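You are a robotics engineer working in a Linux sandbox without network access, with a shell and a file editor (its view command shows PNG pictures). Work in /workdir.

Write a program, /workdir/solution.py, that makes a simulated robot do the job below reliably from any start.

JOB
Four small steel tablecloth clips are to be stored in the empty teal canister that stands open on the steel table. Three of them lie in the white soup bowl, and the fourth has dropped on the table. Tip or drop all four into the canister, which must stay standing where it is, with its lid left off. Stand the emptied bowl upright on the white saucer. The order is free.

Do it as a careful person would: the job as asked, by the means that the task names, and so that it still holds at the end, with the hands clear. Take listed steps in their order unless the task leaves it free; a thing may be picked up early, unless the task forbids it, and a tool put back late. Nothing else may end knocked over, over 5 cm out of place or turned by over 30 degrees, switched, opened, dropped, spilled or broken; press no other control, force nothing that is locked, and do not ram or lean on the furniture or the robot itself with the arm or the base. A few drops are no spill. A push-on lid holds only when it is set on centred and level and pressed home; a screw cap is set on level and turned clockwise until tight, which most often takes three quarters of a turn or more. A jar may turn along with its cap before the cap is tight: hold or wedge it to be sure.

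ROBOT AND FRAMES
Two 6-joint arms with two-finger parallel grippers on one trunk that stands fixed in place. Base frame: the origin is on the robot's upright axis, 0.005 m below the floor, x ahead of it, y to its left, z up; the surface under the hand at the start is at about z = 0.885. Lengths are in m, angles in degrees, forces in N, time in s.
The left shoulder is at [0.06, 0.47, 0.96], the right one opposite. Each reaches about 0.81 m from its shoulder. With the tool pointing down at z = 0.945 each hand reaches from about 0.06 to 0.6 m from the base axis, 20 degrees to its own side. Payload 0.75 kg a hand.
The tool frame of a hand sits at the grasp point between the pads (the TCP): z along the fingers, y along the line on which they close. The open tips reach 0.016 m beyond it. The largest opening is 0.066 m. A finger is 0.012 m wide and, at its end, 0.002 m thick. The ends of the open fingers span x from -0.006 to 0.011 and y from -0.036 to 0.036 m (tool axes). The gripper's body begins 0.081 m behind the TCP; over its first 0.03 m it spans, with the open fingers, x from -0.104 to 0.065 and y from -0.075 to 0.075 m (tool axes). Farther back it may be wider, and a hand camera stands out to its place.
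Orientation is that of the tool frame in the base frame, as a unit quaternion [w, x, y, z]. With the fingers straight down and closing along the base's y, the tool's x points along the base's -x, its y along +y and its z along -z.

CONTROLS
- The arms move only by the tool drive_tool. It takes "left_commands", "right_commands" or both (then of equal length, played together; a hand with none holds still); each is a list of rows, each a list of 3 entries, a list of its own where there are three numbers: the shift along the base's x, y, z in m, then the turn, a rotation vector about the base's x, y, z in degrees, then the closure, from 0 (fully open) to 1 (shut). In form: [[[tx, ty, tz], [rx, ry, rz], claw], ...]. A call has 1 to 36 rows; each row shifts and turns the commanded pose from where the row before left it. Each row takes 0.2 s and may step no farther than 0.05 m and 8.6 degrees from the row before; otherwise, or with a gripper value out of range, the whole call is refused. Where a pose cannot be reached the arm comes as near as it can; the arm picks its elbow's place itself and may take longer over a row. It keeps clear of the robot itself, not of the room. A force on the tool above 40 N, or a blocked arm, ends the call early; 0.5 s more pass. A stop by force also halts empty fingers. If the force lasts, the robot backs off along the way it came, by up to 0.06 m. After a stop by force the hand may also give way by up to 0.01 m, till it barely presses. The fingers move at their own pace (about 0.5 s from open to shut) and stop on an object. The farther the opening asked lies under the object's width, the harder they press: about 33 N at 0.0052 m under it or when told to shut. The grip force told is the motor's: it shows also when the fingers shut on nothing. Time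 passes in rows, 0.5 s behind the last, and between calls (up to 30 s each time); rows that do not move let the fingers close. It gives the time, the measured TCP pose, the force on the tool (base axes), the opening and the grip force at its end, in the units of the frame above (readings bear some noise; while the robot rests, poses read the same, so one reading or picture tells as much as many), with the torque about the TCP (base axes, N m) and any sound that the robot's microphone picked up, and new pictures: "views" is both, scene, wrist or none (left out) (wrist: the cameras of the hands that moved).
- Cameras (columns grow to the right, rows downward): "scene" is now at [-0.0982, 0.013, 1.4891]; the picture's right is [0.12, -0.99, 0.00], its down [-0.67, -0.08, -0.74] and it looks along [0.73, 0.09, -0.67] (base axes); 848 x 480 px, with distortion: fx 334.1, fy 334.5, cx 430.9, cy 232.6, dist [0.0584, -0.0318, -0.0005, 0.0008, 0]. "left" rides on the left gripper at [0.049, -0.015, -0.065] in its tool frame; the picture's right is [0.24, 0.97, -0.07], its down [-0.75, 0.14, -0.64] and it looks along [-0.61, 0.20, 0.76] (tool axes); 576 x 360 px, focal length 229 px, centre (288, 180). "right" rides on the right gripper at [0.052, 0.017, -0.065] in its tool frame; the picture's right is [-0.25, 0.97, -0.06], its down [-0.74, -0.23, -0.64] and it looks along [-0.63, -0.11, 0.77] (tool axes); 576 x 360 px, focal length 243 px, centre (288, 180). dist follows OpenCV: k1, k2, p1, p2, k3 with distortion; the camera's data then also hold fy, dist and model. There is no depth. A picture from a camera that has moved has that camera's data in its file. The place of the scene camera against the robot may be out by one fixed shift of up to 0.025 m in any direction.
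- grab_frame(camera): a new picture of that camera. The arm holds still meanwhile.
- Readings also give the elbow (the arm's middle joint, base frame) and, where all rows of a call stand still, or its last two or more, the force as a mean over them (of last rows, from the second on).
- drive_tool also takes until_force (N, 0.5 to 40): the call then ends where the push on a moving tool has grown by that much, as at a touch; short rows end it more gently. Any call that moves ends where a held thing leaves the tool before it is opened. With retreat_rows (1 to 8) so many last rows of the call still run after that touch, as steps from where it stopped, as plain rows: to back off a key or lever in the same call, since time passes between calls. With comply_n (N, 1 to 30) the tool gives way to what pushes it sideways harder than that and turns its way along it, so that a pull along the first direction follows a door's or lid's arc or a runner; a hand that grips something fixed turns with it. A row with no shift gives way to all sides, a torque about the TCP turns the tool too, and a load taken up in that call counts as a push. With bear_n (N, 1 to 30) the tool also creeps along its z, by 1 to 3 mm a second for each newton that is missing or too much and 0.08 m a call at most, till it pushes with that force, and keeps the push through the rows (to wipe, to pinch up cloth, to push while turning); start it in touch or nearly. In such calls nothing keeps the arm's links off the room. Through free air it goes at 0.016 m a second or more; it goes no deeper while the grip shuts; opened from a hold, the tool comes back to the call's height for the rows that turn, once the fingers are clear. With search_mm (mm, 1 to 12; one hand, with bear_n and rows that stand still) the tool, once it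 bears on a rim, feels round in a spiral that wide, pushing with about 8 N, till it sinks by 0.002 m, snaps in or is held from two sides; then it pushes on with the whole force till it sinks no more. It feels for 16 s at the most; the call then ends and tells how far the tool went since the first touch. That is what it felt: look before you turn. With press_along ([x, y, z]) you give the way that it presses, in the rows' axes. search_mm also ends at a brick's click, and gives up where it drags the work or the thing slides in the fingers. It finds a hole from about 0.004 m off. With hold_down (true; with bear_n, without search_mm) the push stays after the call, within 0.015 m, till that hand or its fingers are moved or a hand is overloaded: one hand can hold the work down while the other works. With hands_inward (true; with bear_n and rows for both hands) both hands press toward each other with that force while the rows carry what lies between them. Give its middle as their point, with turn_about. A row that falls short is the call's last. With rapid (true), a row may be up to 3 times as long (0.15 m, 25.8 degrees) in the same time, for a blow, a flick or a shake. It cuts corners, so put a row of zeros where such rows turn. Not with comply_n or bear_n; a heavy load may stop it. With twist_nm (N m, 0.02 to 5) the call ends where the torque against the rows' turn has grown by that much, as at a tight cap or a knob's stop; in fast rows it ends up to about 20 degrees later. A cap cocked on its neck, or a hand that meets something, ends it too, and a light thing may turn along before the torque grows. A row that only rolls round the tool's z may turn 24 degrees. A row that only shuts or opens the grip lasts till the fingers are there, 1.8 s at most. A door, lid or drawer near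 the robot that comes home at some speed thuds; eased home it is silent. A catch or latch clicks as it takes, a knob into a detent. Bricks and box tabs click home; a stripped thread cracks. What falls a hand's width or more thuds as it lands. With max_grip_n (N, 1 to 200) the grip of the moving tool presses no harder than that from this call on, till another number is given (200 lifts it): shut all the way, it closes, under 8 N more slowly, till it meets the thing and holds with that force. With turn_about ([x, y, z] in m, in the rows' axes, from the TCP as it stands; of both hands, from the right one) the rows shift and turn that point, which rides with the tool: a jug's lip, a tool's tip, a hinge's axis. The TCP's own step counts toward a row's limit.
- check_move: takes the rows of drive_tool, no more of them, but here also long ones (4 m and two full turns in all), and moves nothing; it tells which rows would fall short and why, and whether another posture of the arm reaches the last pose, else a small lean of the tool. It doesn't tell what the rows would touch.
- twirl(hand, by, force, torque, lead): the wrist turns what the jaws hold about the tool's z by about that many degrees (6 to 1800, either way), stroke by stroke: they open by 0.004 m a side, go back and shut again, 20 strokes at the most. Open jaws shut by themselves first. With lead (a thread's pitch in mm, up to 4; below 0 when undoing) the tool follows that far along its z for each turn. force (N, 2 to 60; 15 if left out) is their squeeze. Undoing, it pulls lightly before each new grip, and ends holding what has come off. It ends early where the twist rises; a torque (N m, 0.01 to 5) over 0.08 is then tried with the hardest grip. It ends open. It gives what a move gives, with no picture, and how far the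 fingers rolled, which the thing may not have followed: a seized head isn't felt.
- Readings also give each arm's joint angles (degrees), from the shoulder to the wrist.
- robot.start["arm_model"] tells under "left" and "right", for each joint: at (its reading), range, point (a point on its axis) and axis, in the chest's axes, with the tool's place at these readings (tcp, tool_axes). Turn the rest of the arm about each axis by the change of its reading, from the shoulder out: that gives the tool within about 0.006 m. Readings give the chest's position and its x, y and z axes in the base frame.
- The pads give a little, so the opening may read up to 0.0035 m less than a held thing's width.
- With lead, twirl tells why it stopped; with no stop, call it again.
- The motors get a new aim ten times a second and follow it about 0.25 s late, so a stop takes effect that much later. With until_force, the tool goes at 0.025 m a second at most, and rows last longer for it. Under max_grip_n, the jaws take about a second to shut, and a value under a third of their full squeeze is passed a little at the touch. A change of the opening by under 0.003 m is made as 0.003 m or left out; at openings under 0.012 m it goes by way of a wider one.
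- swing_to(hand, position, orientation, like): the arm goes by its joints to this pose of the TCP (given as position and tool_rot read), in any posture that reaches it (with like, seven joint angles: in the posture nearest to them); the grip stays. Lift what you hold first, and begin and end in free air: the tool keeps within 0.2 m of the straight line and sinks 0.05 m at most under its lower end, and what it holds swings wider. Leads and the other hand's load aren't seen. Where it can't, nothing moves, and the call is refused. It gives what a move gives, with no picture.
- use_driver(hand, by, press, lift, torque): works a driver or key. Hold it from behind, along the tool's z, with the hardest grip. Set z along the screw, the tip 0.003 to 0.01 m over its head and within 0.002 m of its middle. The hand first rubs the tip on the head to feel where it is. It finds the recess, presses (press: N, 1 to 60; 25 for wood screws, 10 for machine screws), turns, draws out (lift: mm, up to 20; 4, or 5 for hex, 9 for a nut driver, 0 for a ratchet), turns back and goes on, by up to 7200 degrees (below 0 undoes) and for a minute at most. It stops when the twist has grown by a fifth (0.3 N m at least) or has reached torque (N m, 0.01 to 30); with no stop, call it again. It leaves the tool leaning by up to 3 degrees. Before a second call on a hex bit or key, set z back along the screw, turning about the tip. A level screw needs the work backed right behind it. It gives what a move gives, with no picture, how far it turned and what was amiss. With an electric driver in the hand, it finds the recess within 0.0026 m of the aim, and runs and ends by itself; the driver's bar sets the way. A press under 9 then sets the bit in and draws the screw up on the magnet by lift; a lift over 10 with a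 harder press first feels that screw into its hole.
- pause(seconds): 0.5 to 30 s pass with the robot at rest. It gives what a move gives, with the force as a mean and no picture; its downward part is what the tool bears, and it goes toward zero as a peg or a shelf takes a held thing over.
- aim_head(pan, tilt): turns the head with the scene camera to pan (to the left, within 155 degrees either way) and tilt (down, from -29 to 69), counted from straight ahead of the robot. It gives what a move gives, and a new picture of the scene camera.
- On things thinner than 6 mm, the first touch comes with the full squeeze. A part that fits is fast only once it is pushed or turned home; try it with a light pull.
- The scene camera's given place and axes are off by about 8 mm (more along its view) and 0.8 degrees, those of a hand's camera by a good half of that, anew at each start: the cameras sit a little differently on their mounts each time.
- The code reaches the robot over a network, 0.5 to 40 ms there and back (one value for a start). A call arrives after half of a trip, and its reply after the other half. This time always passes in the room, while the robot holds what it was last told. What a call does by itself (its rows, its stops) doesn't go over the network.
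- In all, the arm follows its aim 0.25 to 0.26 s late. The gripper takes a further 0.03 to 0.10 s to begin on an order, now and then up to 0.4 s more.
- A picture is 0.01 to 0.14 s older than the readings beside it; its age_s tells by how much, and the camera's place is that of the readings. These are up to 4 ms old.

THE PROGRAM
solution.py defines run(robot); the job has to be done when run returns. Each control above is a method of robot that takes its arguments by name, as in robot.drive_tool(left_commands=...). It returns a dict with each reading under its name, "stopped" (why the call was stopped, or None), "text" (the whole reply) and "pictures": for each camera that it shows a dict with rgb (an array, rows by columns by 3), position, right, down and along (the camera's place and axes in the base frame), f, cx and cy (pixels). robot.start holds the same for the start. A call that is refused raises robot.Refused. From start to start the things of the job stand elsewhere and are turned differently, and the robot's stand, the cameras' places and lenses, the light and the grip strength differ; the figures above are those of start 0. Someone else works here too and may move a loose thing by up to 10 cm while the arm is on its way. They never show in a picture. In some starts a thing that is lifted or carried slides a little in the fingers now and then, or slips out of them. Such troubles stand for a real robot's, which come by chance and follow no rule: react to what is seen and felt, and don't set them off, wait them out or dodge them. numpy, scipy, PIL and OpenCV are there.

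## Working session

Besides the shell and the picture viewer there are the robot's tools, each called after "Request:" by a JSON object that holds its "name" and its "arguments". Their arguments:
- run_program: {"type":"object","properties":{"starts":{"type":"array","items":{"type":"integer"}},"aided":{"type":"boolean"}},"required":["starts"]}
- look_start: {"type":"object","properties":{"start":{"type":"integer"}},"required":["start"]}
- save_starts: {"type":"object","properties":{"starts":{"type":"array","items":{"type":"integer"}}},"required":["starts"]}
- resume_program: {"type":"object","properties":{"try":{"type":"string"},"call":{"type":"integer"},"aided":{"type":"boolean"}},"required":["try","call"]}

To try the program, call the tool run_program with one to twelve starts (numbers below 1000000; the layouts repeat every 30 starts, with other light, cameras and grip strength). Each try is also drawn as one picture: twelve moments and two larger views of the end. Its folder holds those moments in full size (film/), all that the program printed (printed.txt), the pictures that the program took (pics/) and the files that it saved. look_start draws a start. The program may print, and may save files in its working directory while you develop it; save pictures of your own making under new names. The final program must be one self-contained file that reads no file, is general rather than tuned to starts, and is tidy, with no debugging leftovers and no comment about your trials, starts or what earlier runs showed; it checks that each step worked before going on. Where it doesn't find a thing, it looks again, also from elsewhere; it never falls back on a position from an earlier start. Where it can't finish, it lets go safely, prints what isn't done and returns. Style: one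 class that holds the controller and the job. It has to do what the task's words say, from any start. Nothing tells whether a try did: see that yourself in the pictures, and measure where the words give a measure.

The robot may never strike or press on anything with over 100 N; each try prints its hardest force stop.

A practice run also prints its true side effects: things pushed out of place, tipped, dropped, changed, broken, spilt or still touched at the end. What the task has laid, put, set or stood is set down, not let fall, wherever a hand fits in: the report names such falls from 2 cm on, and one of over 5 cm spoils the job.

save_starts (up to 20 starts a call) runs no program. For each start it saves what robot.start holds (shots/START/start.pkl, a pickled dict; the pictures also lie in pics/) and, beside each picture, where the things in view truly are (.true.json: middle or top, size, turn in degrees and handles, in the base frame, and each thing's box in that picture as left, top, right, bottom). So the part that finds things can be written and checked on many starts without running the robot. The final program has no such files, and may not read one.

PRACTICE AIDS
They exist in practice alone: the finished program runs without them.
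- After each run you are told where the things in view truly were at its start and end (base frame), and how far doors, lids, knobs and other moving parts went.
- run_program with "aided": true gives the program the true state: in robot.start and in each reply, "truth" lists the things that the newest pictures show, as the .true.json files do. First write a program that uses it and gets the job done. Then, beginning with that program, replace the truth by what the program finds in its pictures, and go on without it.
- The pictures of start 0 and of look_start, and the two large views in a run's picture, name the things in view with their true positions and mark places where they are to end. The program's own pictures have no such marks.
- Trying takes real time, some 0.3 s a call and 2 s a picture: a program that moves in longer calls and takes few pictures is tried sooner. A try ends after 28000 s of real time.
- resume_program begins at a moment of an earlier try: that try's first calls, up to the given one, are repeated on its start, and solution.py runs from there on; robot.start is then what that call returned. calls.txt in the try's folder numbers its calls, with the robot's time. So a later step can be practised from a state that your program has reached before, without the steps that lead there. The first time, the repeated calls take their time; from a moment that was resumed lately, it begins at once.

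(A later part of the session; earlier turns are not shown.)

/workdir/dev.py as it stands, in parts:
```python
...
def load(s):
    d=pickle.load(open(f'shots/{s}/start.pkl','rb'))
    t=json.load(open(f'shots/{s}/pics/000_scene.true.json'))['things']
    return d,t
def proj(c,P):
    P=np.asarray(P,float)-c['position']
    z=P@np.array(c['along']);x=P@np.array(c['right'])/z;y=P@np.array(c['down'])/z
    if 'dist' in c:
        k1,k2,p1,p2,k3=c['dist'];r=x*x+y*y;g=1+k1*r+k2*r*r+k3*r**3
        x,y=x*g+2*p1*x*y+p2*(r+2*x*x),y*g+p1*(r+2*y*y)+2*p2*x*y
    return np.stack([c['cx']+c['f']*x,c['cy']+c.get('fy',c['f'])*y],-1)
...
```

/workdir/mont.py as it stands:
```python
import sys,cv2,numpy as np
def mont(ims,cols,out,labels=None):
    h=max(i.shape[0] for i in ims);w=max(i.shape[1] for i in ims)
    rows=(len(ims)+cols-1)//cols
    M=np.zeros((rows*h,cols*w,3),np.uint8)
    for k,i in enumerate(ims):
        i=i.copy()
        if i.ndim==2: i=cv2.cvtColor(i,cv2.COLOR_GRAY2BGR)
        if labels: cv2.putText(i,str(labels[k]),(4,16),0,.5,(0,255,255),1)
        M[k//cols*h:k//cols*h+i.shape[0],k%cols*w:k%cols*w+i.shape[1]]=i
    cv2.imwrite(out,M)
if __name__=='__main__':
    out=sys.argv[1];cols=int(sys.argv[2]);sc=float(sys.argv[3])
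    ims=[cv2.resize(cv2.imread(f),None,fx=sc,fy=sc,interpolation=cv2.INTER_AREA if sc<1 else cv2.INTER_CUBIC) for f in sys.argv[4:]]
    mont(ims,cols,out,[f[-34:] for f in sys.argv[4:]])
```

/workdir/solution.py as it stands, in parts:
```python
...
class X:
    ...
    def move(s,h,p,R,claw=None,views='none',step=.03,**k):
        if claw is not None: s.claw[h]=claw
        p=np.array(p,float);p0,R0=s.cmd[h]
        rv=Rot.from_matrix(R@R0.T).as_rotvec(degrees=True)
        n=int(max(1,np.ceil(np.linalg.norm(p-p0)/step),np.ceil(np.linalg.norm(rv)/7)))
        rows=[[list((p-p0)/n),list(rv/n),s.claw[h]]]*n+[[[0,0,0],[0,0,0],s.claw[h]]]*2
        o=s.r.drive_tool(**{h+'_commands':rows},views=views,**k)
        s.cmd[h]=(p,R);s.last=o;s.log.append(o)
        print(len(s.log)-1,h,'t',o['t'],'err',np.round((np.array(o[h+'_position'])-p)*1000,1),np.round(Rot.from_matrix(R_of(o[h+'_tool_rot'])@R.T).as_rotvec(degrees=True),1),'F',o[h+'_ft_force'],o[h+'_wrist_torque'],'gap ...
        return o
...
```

View /workdir/v/a.png

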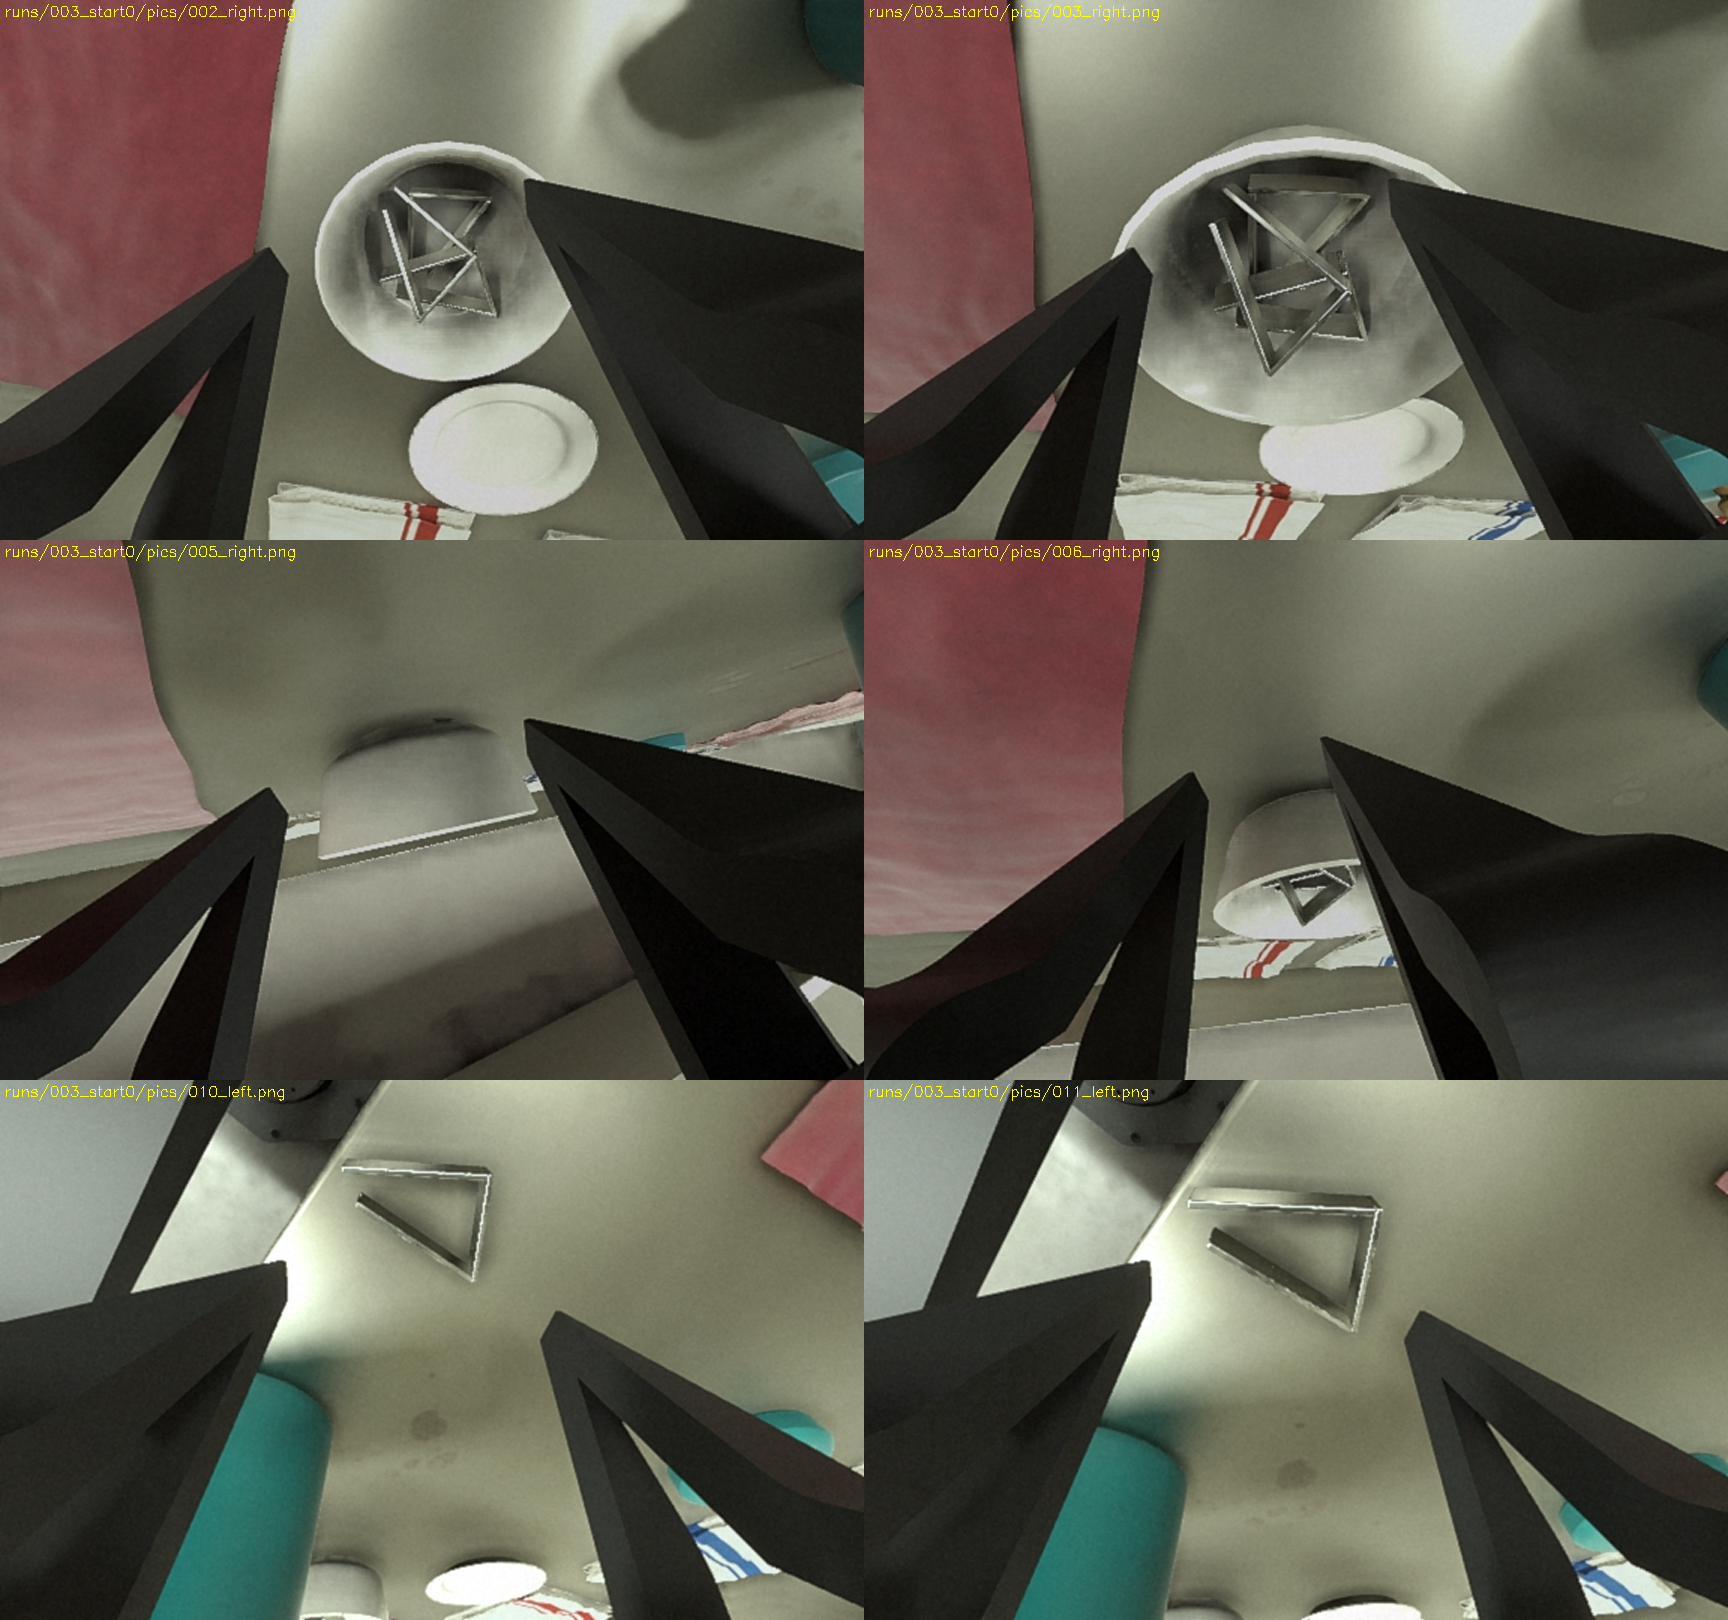

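View /workdir/v/b.png

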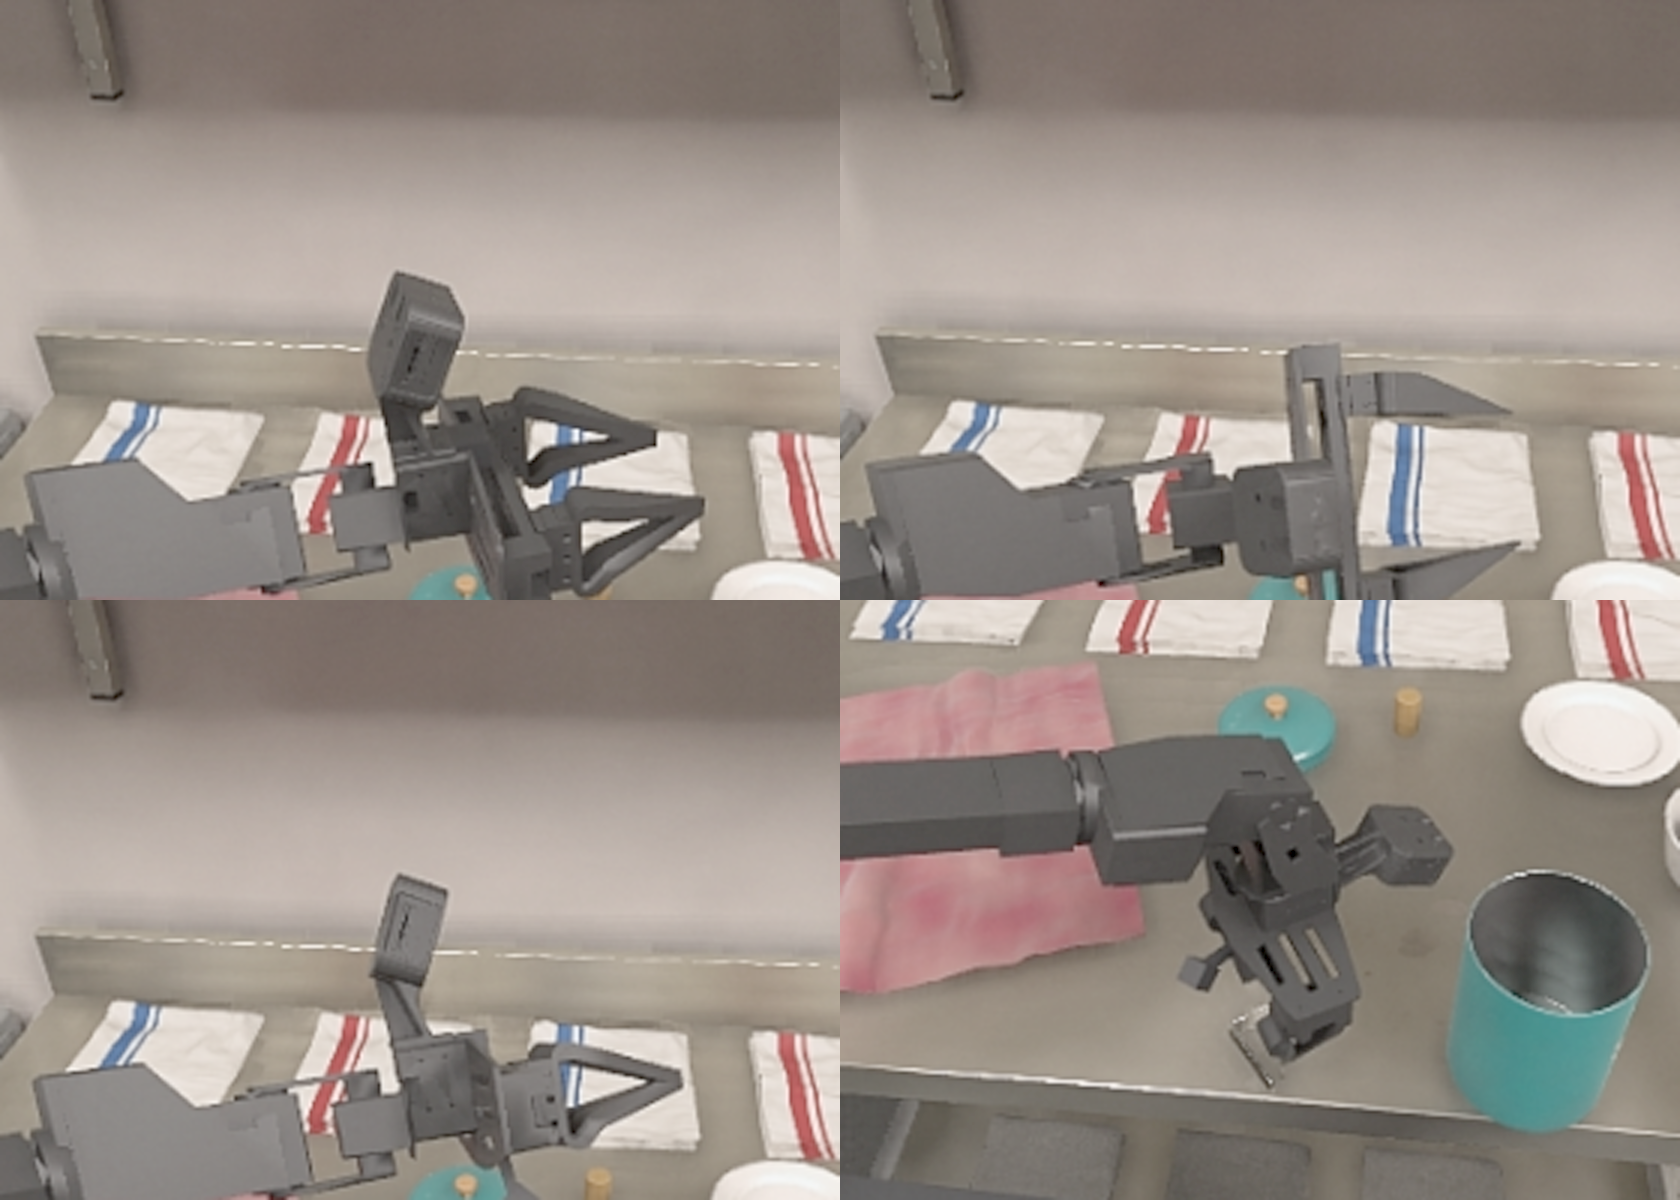

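```bash
cd /workdir && cat > kin.py <<'E'
import numpy as np
from scipy.spatial.transform import Rotation
SHOULDER={'left':np.array([.06,.47,.96]),'right':np.array([.06,-.47,.96])}
UPPER=np.array([.05955,0,.3]);FORE=.3;HAND=.1997
LOW=np.array([-175,-104,2,-175,-105,-175.]);HIGH=np.array([175,70,178,175,126,175.])
def rot(axis,deg):
    a=np.radians(np.asarray(deg,float));c,s=np.cos(a),np.sin(a)
    R=np.zeros(a.shape+(3,3));i,j=(axis+1)%3,(axis+2)%3
    R[...,axis,axis]=1;R[...,i,i]=c;R[...,j,j]=c;R[...,i,j]=-s;R[...,j,i]=s
    return R
def quatR(q): return Rotation.from_quat([q[1],q[2],q[3],q[0]]).as_matrix()
def joints(o,h):
    q=np.delete(np.array(o[h+'_joint angles']),2)
    return q*([-1,1,1,-1,1,-1] if h=='left' else 1)
def fk(h,q):
    q=np.asarray(q,float)
    R=rot(2,q[...,0])@rot(1,q[...,1]);e=SHOULDER[h]+R@UPPER
    R=R@rot(1,q[...,2]);w=e+FORE*R[...,2]
    R=R@rot(2,q[...,3])@rot(1,q[...,4])@rot(2,q[...,5])
    return w+HAND*R[...,2],R
def ik(h,p,R):
    w=p-HAND*R[...,2]-SHOULDER[h]
    q1=np.degrees(np.arctan2(w[...,1],w[...,0]));r=np.hypot(w[...,0],w[...,1]);d=np.hypot(r,w[...,2])
    L=np.linalg.norm(UPPER);b=np.degrees(np.arctan2(UPPER[0],UPPER[2]))
    line=np.degrees(np.arctan2(r,w[...,2]))
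    up=line-np.degrees(np.arccos(np.clip((L*L+d*d-FORE**2)/(2*L*d),-1,1)))
    fo=line+np.degrees(np.arccos(np.clip((FORE**2+d*d-L*L)/(2*FORE*d),-1,1)))
    M=np.swapaxes(rot(2,q1)@rot(1,fo),-1,-2)@R
    q6=np.degrees(np.arccos(np.clip(M[...,2,2],-1,1)))
    q5=np.degrees(np.arctan2(M[...,1,2],M[...,0,2]));q7=np.degrees(np.arctan2(M[...,2,1],-M[...,2,0]))
    return np.stack([q1,up-b,fo-up+b,q5,q6,q7],-1),L+FORE-d
E
cat > plan0.py <<'E'
from kin import *
from dev import load
import pickle,itertools
log=pickle.load(open('runs/003_start0/log.pkl','rb'))
for o in log[:14:4]:
    for h in('left','right'):
        p,R=fk(h,joints(o,h));print(np.round((p-o[h+'_position'])*1000,1),np.round(ik(h,np.array(o[h+'_position']),quatR(o[h+'_tool_rot']))[0]-joints(o,h),1))
def grasp(al,flip,fl=12):
    f=np.radians(fl);a=np.radians(al)
    n=np.array([np.cos(f),0,-np.sin(f)]);w=np.array([-np.sin(f),0,-np.cos(f)]);t=np.array([0,1.,0])
    z=np.cos(a)*w+np.sin(a)*t;y=flip*n
    return np.array([.056,0,-.012]),np.stack([np.cross(y,z),y,z],1)
def marg(q,sl):
    return np.minimum.reduce([np.min(np.minimum(q-LOW,HIGH-q),-1),q[...,4]-15,sl*1000])
az=np.arange(0,360,10.)
for s in range(30):
    d,t=load(s);T={x['name']:x for x in t};z=T['canister']['foot_top_z'][0]
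    B=np.r_[T['soup bowl']['centre'][:2],z+.058];C=np.r_[T['canister']['centre'][:2],z+.135];S=np.r_[T['saucer']['centre'][:2],z+.066]
    out=[]
    for h in SHOULDER:
      for al in(-60,-50,-40,-30,-15,0,15,30,40,50,60):
        for flip in(1,-1):
            gp,gR=grasp(al,flip)
            def at(P):
                RB=rot(2,az);return np.minimum(marg(*ik(h,P+RB@gp,RB@gR)),marg(*ik(h,P+[0,0,.05]+RB@gp,RB@gR)))
            mb,ms=at(B),at(S)
            for lam in(90,120,150,180,210,240,270):
                th=np.arange(0,136,7.5)
                RB=rot(2,az)[:,None]@rot(1,th)[None]@rot(2,-lam)
                lip=C+rot(2,az)[:,None]@np.array([-.025,0,.02])
                p=lip+RB@(gp-rot(2,lam)@[.06,0,0]);q,sl=ik(h,p,RB@gR)
                m=marg(q,sl).min(1);m[np.abs(np.diff(q,axis=1)).max((1,2))>30]=-99
                wz=(p-HAND*(RB@gR)[...,2])[...,2].min(1);m[wz<z+.1]=-99
                out.append((round(min(mb.max(),ms.max(),m.max())),h,al,'camdown' if gR[2,0]<0 else 'camup',lam,int(az[mb.argmax()]),int(az[m.argmax()]),int(az[ms.argmax()]),round(m.max())))
    out.sort(key=lambda o:(-min(o[0],25),abs(o[2]),-o[-1]))
    print(s,[[round(float(np.hypot(*(P-SHOULDER[h])[:2])),2) for P in(B,C,S)] for h in SHOULDER],out[0],[o for o in out if o[3]!=out[0][3]][0])
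E
python3 plan0.py
```

```text
[ 0.1  0.  -0.4] [-0.  -0.1 -0.   0.  -0.1 -0. ]
[0.1 0.4 0.2] [ 0.1 -0.1  0.1 -0.2 -0.   0. ]
[ 0.1  0.  -0.4] [-0.  -0.1 -0.   0.  -0.1 -0. ]
[ 0.1 -0.   0.2] [-0.   0.   0.1  1.3 -0.  -1.2]
[-0.5 -0.   0.3] [ 0.   0.1 -0.   0.1 -0.  -0.1]
[0.  0.1 0.5] [-0.  0.  0. -0. -0.  0.]
[ 0.   0.2 -0.3] [-0.   0.  -0.1  0.3 -0.1 -0.3]
[-0.2  0.3  0.5] [-0.1 -0.   0.1  0.  -0.2 -0.1]
0 [[0.83, 0.6, 0.85], [0.46, 0.45, 0.64]] (26, 'right', 15, 'camup', 90, 190, 290, 240, 26) (26, 'right', 15, 'camdown', 90, 310, 290, 240, 26)
1 [[0.93, 0.73, 0.94], [0.49, 0.52, 0.67]] (31, 'right', 30, 'camdown', 180, 200, 140, 250, 36) (26, 'right', -30, 'camup', 270, 200, 140, 150, 26)
2 [[0.89, 0.71, 0.86], [0.54, 0.47, 0.69]] (28, 'right', 40, 'camdown', 150, 210, 140, 250, 38) (25, 'right', 50, 'camup', 120, 220, 130, 250, 25)
3 [[0.85, 0.65, 0.86], [0.49, 0.54, 0.66]] (32, 'right', 30, 'camdown', 180, 200, 150, 260, 36) (26, 'right', 40, 'camup', 150, 210, 130, 240, 26)
4 [[0.7, 0.45, 0.6], [0.54, 0.64, 0.7]] (26, 'left', 40, 'camdown', 150, 180, 50, 160, 40) (26, 'right', -40, 'camup', 150, 210, 340, 170, 26)
5 [[0.59, 0.42, 0.65], [0.66, 0.81, 0.86]] (26, 'left', -15, 'camdown', 180, 110, 200, 120, 26) (25, 'left', -15, 'camup', 270, 110, 100, 120, 25)
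6 [[0.88, 0.69, 0.92], [0.43, 0.42, 0.61]] (26, 'right', 15, 'camup', 90, 180, 280, 230, 26) (26, 'right', 15, 'camdown', 90, 310, 280, 230, 26)
7 [[0.81, 0.65, 0.83], [0.46, 0.57, 0.67]] (30, 'right', 30, 'camdown', 180, 210, 140, 260, 33) (25, 'right', 40, 'camup', 210, 210, 120, 250, 25)
8 [[0.76, 0.56, 0.86], [0.5, 0.52, 0.66]] (33, 'right', 30, 'camdown', 180, 210, 160, 250, 36) (26, 'right', -30, 'camup', 270, 220, 160, 160, 26)
9 [[0.59, 0.4, 0.69], [0.77, 0.82, 0.98]] (28, 'left', -40, 'camdown', 210, 130, 220, 110, 37) (27, 'left', -50, 'camup', 180, 120, 170, 120, 27)
10 [[0.79, 0.49, 0.85], [0.54, 0.65, 0.69]] (27, 'right', -40, 'camdown', 150, 200, 330, 160, 27) (25, 'right', -60, 'camup', 150, 190, 350, 170, 25)
11 [[0.85, 0.63, 0.88], [0.48, 0.52, 0.67]] (31, 'right', -30, 'camdown', 180, 210, 310, 160, 35) (25, 'right', -30, 'camup', 270, 210, 150, 160, 25)
12 [[0.6, 0.44, 0.65], [0.67, 0.75, 0.86]] (26, 'left', -15, 'camup', 270, 110, 90, 120, 27) (26, 'left', -15, 'camdown', 180, 110, 200, 120, 26)
13 [[0.74, 0.56, 0.81], [0.52, 0.52, 0.69]] (28, 'right', 40, 'camdown', 150, 230, 150, 260, 36) (23, 'right', -40, 'camup', 270, 210, 160, 170, 23)
14 [[0.83, 0.58, 0.86], [0.45, 0.53, 0.64]] (26, 'right', -15, 'camdown', 270, 100, 170, 180, 26) (26, 'right', -15, 'camup', 270, 230, 170, 180, 26)
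15 [[0.89, 0.63, 0.91], [0.51, 0.59, 0.7]] (26, 'right', 40, 'camdown', 180, 210, 140, 260, 34) (26, 'right', -60, 'camup', 210, 180, 320, 160, 27)
16 [[0.57, 0.39, 0.68], [0.89, 0.89, 1.08]] (25, 'left', 30, 'camdown', 150, 170, 90, 220, 29) (28, 'left', 50, 'camup', 180, 180, 140, 210, 28)
17 [[0.69, 0.51, 0.67], [0.62, 0.69, 0.83]] (27, 'left', 40, 'camdown', 150, 180, 50, 190, 37) (25, 'left', 40, 'camup', 90, 180, 220, 190, 25)
18 [[0.89, 0.61, 0.91], [0.54, 0.59, 0.7]] (26, 'right', -40, 'camdown', 180, 190, 320, 150, 35) (26, 'right', -60, 'camup', 210, 180, 330, 160, 27)
19 [[0.78, 0.51, 0.76], [0.47, 0.55, 0.63]] (34, 'right', 30, 'camdown', 180, 210, 160, 250, 34) (25, 'right', -40, 'camup', 270, 210, 160, 190, 25)
20 [[0.71, 0.49, 0.81], [0.54, 0.64, 0.68]] (27, 'right', -40, 'camdown', 150, 210, 330, 170, 27) (26, 'right', 60, 'camup', 210, 250, 130, 250, 26)
21 [[0.77, 0.55, 0.78], [0.46, 0.56, 0.66]] (33, 'right', -30, 'camdown', 180, 90, 320, 170, 35) (26, 'right', 40, 'camup', 210, 220, 130, 250, 26)
22 [[0.88, 0.69, 0.89], [0.53, 0.52, 0.69]] (27, 'right', -40, 'camdown', 210, 190, 310, 160, 35) (25, 'right', -40, 'camup', 270, 190, 140, 160, 25)
23 [[0.75, 0.48, 0.81], [0.53, 0.65, 0.69]] (26, 'right', -40, 'camdown', 150, 210, 330, 170, 26) (24, 'right', 60, 'camup', 210, 240, 130, 250, 24)
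24 [[0.89, 0.66, 0.91], [0.52, 0.53, 0.71]] (25, 'right', 40, 'camdown', 150, 210, 140, 260, 33) (25, 'right', -60, 'camup', 150, 180, 340, 160, 27)
25 [[0.75, 0.49, 0.64], [0.52, 0.59, 0.68]] (29, 'right', 30, 'camdown', 210, 220, 160, 270, 32) (26, 'right', 40, 'camup', 210, 230, 140, 270, 26)
26 [[0.8, 0.57, 0.9], [0.53, 0.59, 0.68]] (30, 'right', -40, 'camdown', 180, 200, 320, 160, 35) (27, 'right', 40, 'camup', 210, 220, 130, 250, 27)
27 [[0.82, 0.65, 0.91], [0.49, 0.54, 0.64]] (26, 'right', -15, 'camdown', 270, 220, 160, 170, 26) (26, 'right', -15, 'camup', 270, 230, 160, 170, 26)
28 [[0.69, 0.48, 0.68], [0.62, 0.65, 0.78]] (25, 'left', 30, 'camdown', 180, 180, 50, 190, 31) (26, 'left', -40, 'camup', 270, 90, 50, 100, 26)
29 [[0.74, 0.55, 0.69], [0.56, 0.59, 0.74]] (19, 'right', -60, 'camdown', 210, 190, 330, 170, 34) (19, 'right', -60, 'camup', 150, 190, 350, 170, 27)
```

```bash
cd /workdir && cat > t1.py <<'E'
from dev import *
from kin import *
log=pickle.load(open('runs/003_start0/log.pkl','rb'))
ims=[]
for i in (8,9,10):
    c=log[i]['pictures']['left']
    g=(np.arange(500)-250)*.0002
    X,Y=np.meshgrid(g,-g)
    P=np.stack([X,Y,0*X],-1)@rot(2,-139).T+[.275,.085,.899]
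    uv=proj(c,P).astype('f')
    im=cv2.remap(c['rgb'][...,::-1].copy(),uv[...,0],uv[...,1],cv2.INTER_CUBIC)
    for k in range(0,500,50):
        for l in range(0,500,50): cv2.circle(im,(k,l),1,(0,0,255),-1)
    ims.append(im)
# mean finger face in the planes y=+-0.033
for h,sg in(('right',-1),('left',1),('right',1)):
    acc=0
    for s in range(30):
        d,t=load(s);c=d['pictures'][h];R=quatR(d[h+'_tool_rot']);p=np.array(d[h+'_position'])
        X,Z=np.meshgrid(g,-g-.02)
        P=np.stack([X,0*X+sg*.033,Z],-1)@R.T+p
        uv=proj(c,P).astype('f')
        acc=acc+cv2.remap(c['rgb'][...,::-1].copy(),uv[...,0],uv[...,1],cv2.INTER_LINEAR)/30.
        if s<6 and sg==-1: print(np.round(R.T@(c['position']-p),4),np.round(R.T@c['along'],3),c['f'],d['pictures']['scene']['f'])
    im=acc.astype('uint8')
    for k in range(0,500,50):
        for l in range(0,500,50): cv2.circle(im,(k,l),1,(0,0,255),-1)
    ims.append(im)
mont(ims,3,'v/a.png')
E
python3 t1.py
```

```text
[ 0.0523  0.0169 -0.0651] [-0.628 -0.112  0.77 ] 243.0 334.1
[ 0.0531  0.0185 -0.0675] [-0.583 -0.175  0.793] 223.2 338.2
[ 0.0549  0.0085 -0.0702] [-0.538 -0.132  0.832] 255.9 381.1
[ 0.0531  0.0073 -0.0645] [-0.573 -0.204  0.794] 244.3 343.1
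[ 0.0541  0.0196 -0.0693] [-0.616 -0.204  0.761] 218.6 358.4
[ 0.0533  0.015  -0.0703] [-0.506 -0.188  0.842] 240.1 382.5
```

View /workdir/v/a.png

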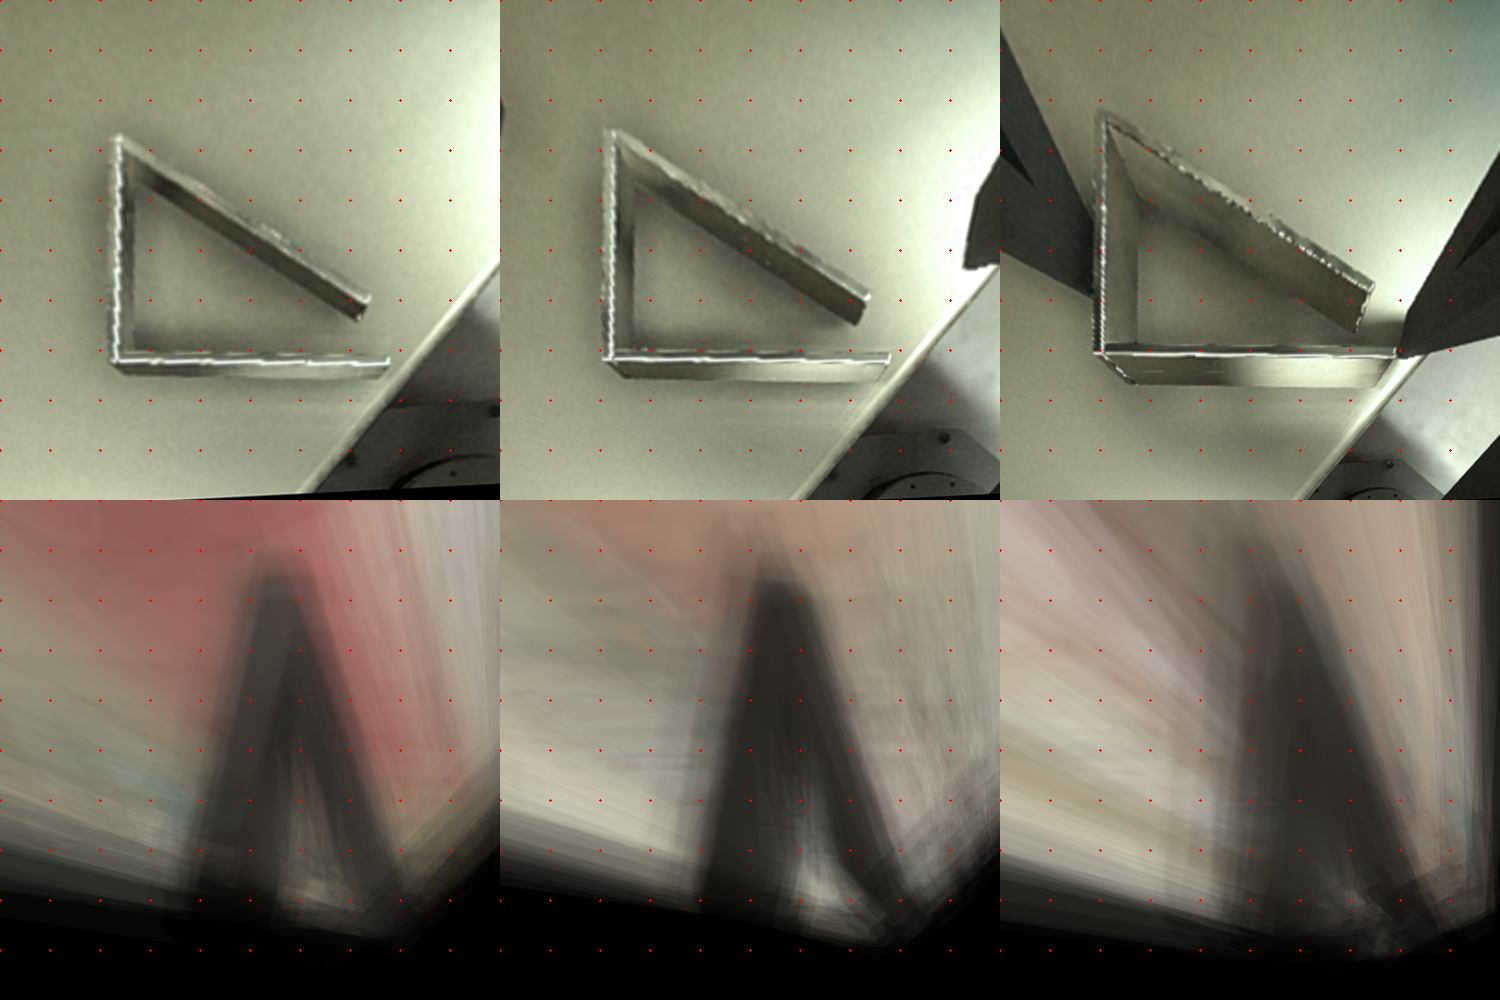

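```bash
cd /workdir && cat > exp1.py <<'E'
import pickle
def tool(yaw,lean,roll=0): return rot(2,yaw)@rot(1,180-lean)@rot(2,roll)
def grasp(al,flip,fl=12):
    f=np.radians(fl);a=np.radians(al)
    n=np.array([np.cos(f),0,-np.sin(f)]);w=np.array([-np.sin(f),0,-np.cos(f)]);t=np.array([0,1.,0])
    z=np.cos(a)*w+np.sin(a)*t;y=flip*n
    return np.array([.056,0,-.012]),np.stack([np.cross(y,z),y,z],1)
def marg(q,sl):
    return np.minimum.reduce([np.min(np.minimum(q-LOW,HIGH-q),-1),q[...,4]-15,sl*1000])
class X:
    def __init__(s,robot):
        s.r=robot;s.last=robot.start;s.log=[robot.start]
        s.cmd={h:(np.array(s.last[h+'_position']),quatR(s.last[h+'_tool_rot'])) for h in('left','right')}
        s.claw={'left':0,'right':0}
    def path(s,h,poses,claw=None,views='none',step=.03,turn=7,tag='',**k):
        if claw is not None: s.claw[h]=claw
        rows=[];q0=ik(h,*s.cmd[h])[0]
        for p,R in poses:
            p=np.array(p,float);p0,R0=s.cmd[h]
            rv=Rotation.from_matrix(R@R0.T).as_rotvec(degrees=True)
            n=int(max(1,np.ceil(np.linalg.norm(p-p0)/step),np.ceil(np.linalg.norm(rv)/turn)))
            rows+=[[list((p-p0)/n),list(rv/n),s.claw[h]]]*n;s.cmd[h]=(p,R)
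        rows+=[[[0,0,0],[0,0,0],s.claw[h]]]*2
        for i in range(0,len(rows),36):
            o=s.r.drive_tool(**{h+'_commands':rows[i:i+36]},views=views if i+36>=len(rows) else 'none',**k)
            if o['stopped']: break
        return s.note(h,o,q0,tag)
    def note(s,h,o,q0,tag):
        p,R=s.cmd[h];q=ik(h,p,R)[0]
        o['qcmd']=q;o['q0']=q0;o['h']=h;o['tag']=tag
        s.last=o;s.log.append(o)
        if tag!='cal': print(len(s.log)-1,tag,h,o['t'],'err',np.round((np.array(o[h+'_position'])-p)*1000,1),np.round(joints(o,h)-q,1),'F',o.get(h+'_mean force'),'gap',o[h+'_finger_gap'],o[h+'_grasp_force'],o['stopped'],[l for l in o['text'].split('\n') if not l.startswith(('t:','left_','right_','chest','head','left j','right j'))])
        if o['stopped']: s.cmd[h]=(np.array(o[h+'_position']),R)
        for t in o.get('truth',[]):
            if o['pictures'] and tag!='cal' and ('bowl' in t['name'] or 'clip' in t['name']): print('      ',t['name'][-4:],t['centre'],t['yaw'],t['tilt'],end='')
        if o['pictures'] and tag!='cal':print()
        return o
    def move(s,h,p,R,**k): return s.path(h,[(p,R)],**k)
    def jmove(s,h,p,R,**k):
        q0=ik(h,*s.cmd[h])[0];q1=ik(h,np.array(p),R)[0]
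        n=int(np.abs(q1-q0).max()/6)+1
        return s.path(h,[fk(h,q0+(q1-q0)*i/n) for i in range(1,n+1)],step=.045,turn=8,**k)
    def swing(s,h,p,R):
        q0=ik(h,*s.cmd[h])[0];q=ik(h,np.array(p),R)[0]*([-1,1,1,-1,1,-1] if h=='left' else 1)
        o=s.r.swing_to(hand=h,position=list(p),orientation=list(np.roll(Rotation.from_matrix(R).as_quat(),1)),like=list(np.insert(q,2,0)))
        s.cmd[h]=(np.array(p),R);return s.note(h,o,q0,'swing')
def run(robot):
    x=X(robot)
    try: job(x,robot)
    finally: pickle.dump(x.log,open('log.pkl','wb'))
def job(x,robot):
    rng=np.random.default_rng(0)
    T={t['name']:t for t in robot.start['truth']};z=T['canister']['foot_top_z'][0]
    B=np.r_[T['soup bowl']['centre'][:2],z+.058];C=np.r_[T['canister']['centre'][:2],z+.135];S=np.r_[T['saucer']['centre'][:2],z+.064]
    cl=[t for t in robot.start['truth'] if 'clip' in t['name'] and np.hypot(*(t['centre']-B)[:2])>.1][0]
    park={h:(SHOULDER[h]+[.24,0,.22],tool(0,0)) for h in SHOULDER}
    for h in('left','right'):
        x.swing(h,*park[h]);n=0
        while n<12:
            R=tool(rng.uniform(-180,180),rng.uniform(0,45),rng.uniform(-180,180))
            tg=C if h=='left' else C*.6+B*.4
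            p=tg-R@[-.6,0,.8]*rng.uniform(.12,.25)
            q,sl=ik(h,p,R);q0=ik(h,*x.cmd[h])[0]
            if marg(q,sl)<15 or p[2]<z+.2 or fk(h,np.linspace(q0,q,20))[0][:,2].min()<z+.19: continue
            x.jmove(h,p,R,views='wrist',tag='cal');n+=1
        x.jmove(h,*park[h])
    h='left';c=np.array(cl['centre']);c=c+rot(2,cl['yaw'])@[-.005,-.006,0]
    cand=[(marg(*ik(h,c,R))-l*.2,R) for l in(0,15,30) for f in(0,180) for R in [Rotation.from_rotvec(np.cross([0,0,-1],(c-SHOULDER[h])/np.linalg.norm(c-SHOULDER[h]))*l,degrees=True).as_matrix()@tool(cl['yaw']-16+f,0)]]
    R=max(cand,key=lambda a:a[0])[1];c[2]=z+.018
    x.jmove(h,c+[0,0,.17],R)
    x.move(h,c+[0,0,.03],R,views='wrist')
    x.move(h,c+[0,0,-.02],R,step=.004,until_force=4)
    x.move(h,x.cmd[h][0],R,claw=1,views='wrist',tag='shut')
    x.move(h,c+[0,0,.04],R,views='wrist',tag='lift')
    x.move(h,c+[0,0,.2],R)
    R=tool(np.degrees(np.arctan2(*(C-SHOULDER[h])[1::-1])),55)
    x.jmove(h,C+[0,0,.07],R,views='both')
    x.move(h,C+[0,0,.03],R)
    x.move(h,C+[0,0,.03],R,claw=.3,views='both',tag='drop')
    x.move(h,C+[0,0,.1],R)
    x.jmove(h,*park[h])
    h='right';gp,gR=grasp(35,1)
    if gR[2,0]>0: gp,gR=grasp(35,-1)
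    RB=rot(2,210);p=B+RB@(gp+[.006,0,0]);R=RB@gR
    x.jmove(h,p+[0,0,.18],R,claw=.55)
    x.move(h,p-R[:,2]*.05,R,views='both')
    e=np.array(x.last[h+'_position'])-x.cmd[h][0]
    x.move(h,p-e,R,step=.006,views='both',tag='at')
    x.move(h,p-e-RB@[.004,0,0],R,claw=1,views='both',tag='shut')
    x.move(h,p+[0,0,.04],R,step=.008,views='both',tag='lift')
    x.move(h,p+[0,0,.16],R,step=.02)
    def pour(th):
        RB=rot(2,145)@rot(1,th)@rot(2,-170)
        lip=C+rot(2,145)@np.array([-.025,0,np.interp(th,[0,30,60,80],[.085,.06,.035,.025])])
        return lip+RB@(gp-rot(2,170)@[.06,0,0]),RB@gR
    x.jmove(h,*pour(0),views='both',tag='over')
    a=0
    for b in(45,70,85,100,115,135):
        x.path(h,[pour(t) for t in np.arange(a+2.5,b+1,2.5)],views='both',tag='pour%d'%b);a=b
    x.path(h,[pour(t) for t in np.arange(130,-1,-5)])
    RB=rot(2,255);p=S+RB@gp;R=RB@gR
    x.jmove(h,p+[0,0,.15],R)
    x.move(h,p+[0,0,.035],R,views='both',tag='above')
    x.move(h,p+[0,0,-.02],R,step=.003,until_force=4,views='both',tag='down')
    x.move(h,x.cmd[h][0],R,claw=.5,views='both',tag='open')
    x.move(h,p-R[:,2]*.07,R,step=.01,views='both')
    x.jmove(h,*park[h],views='both')
E
cat kin.py exp1.py > solution.py
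```

```text
(no output)
```

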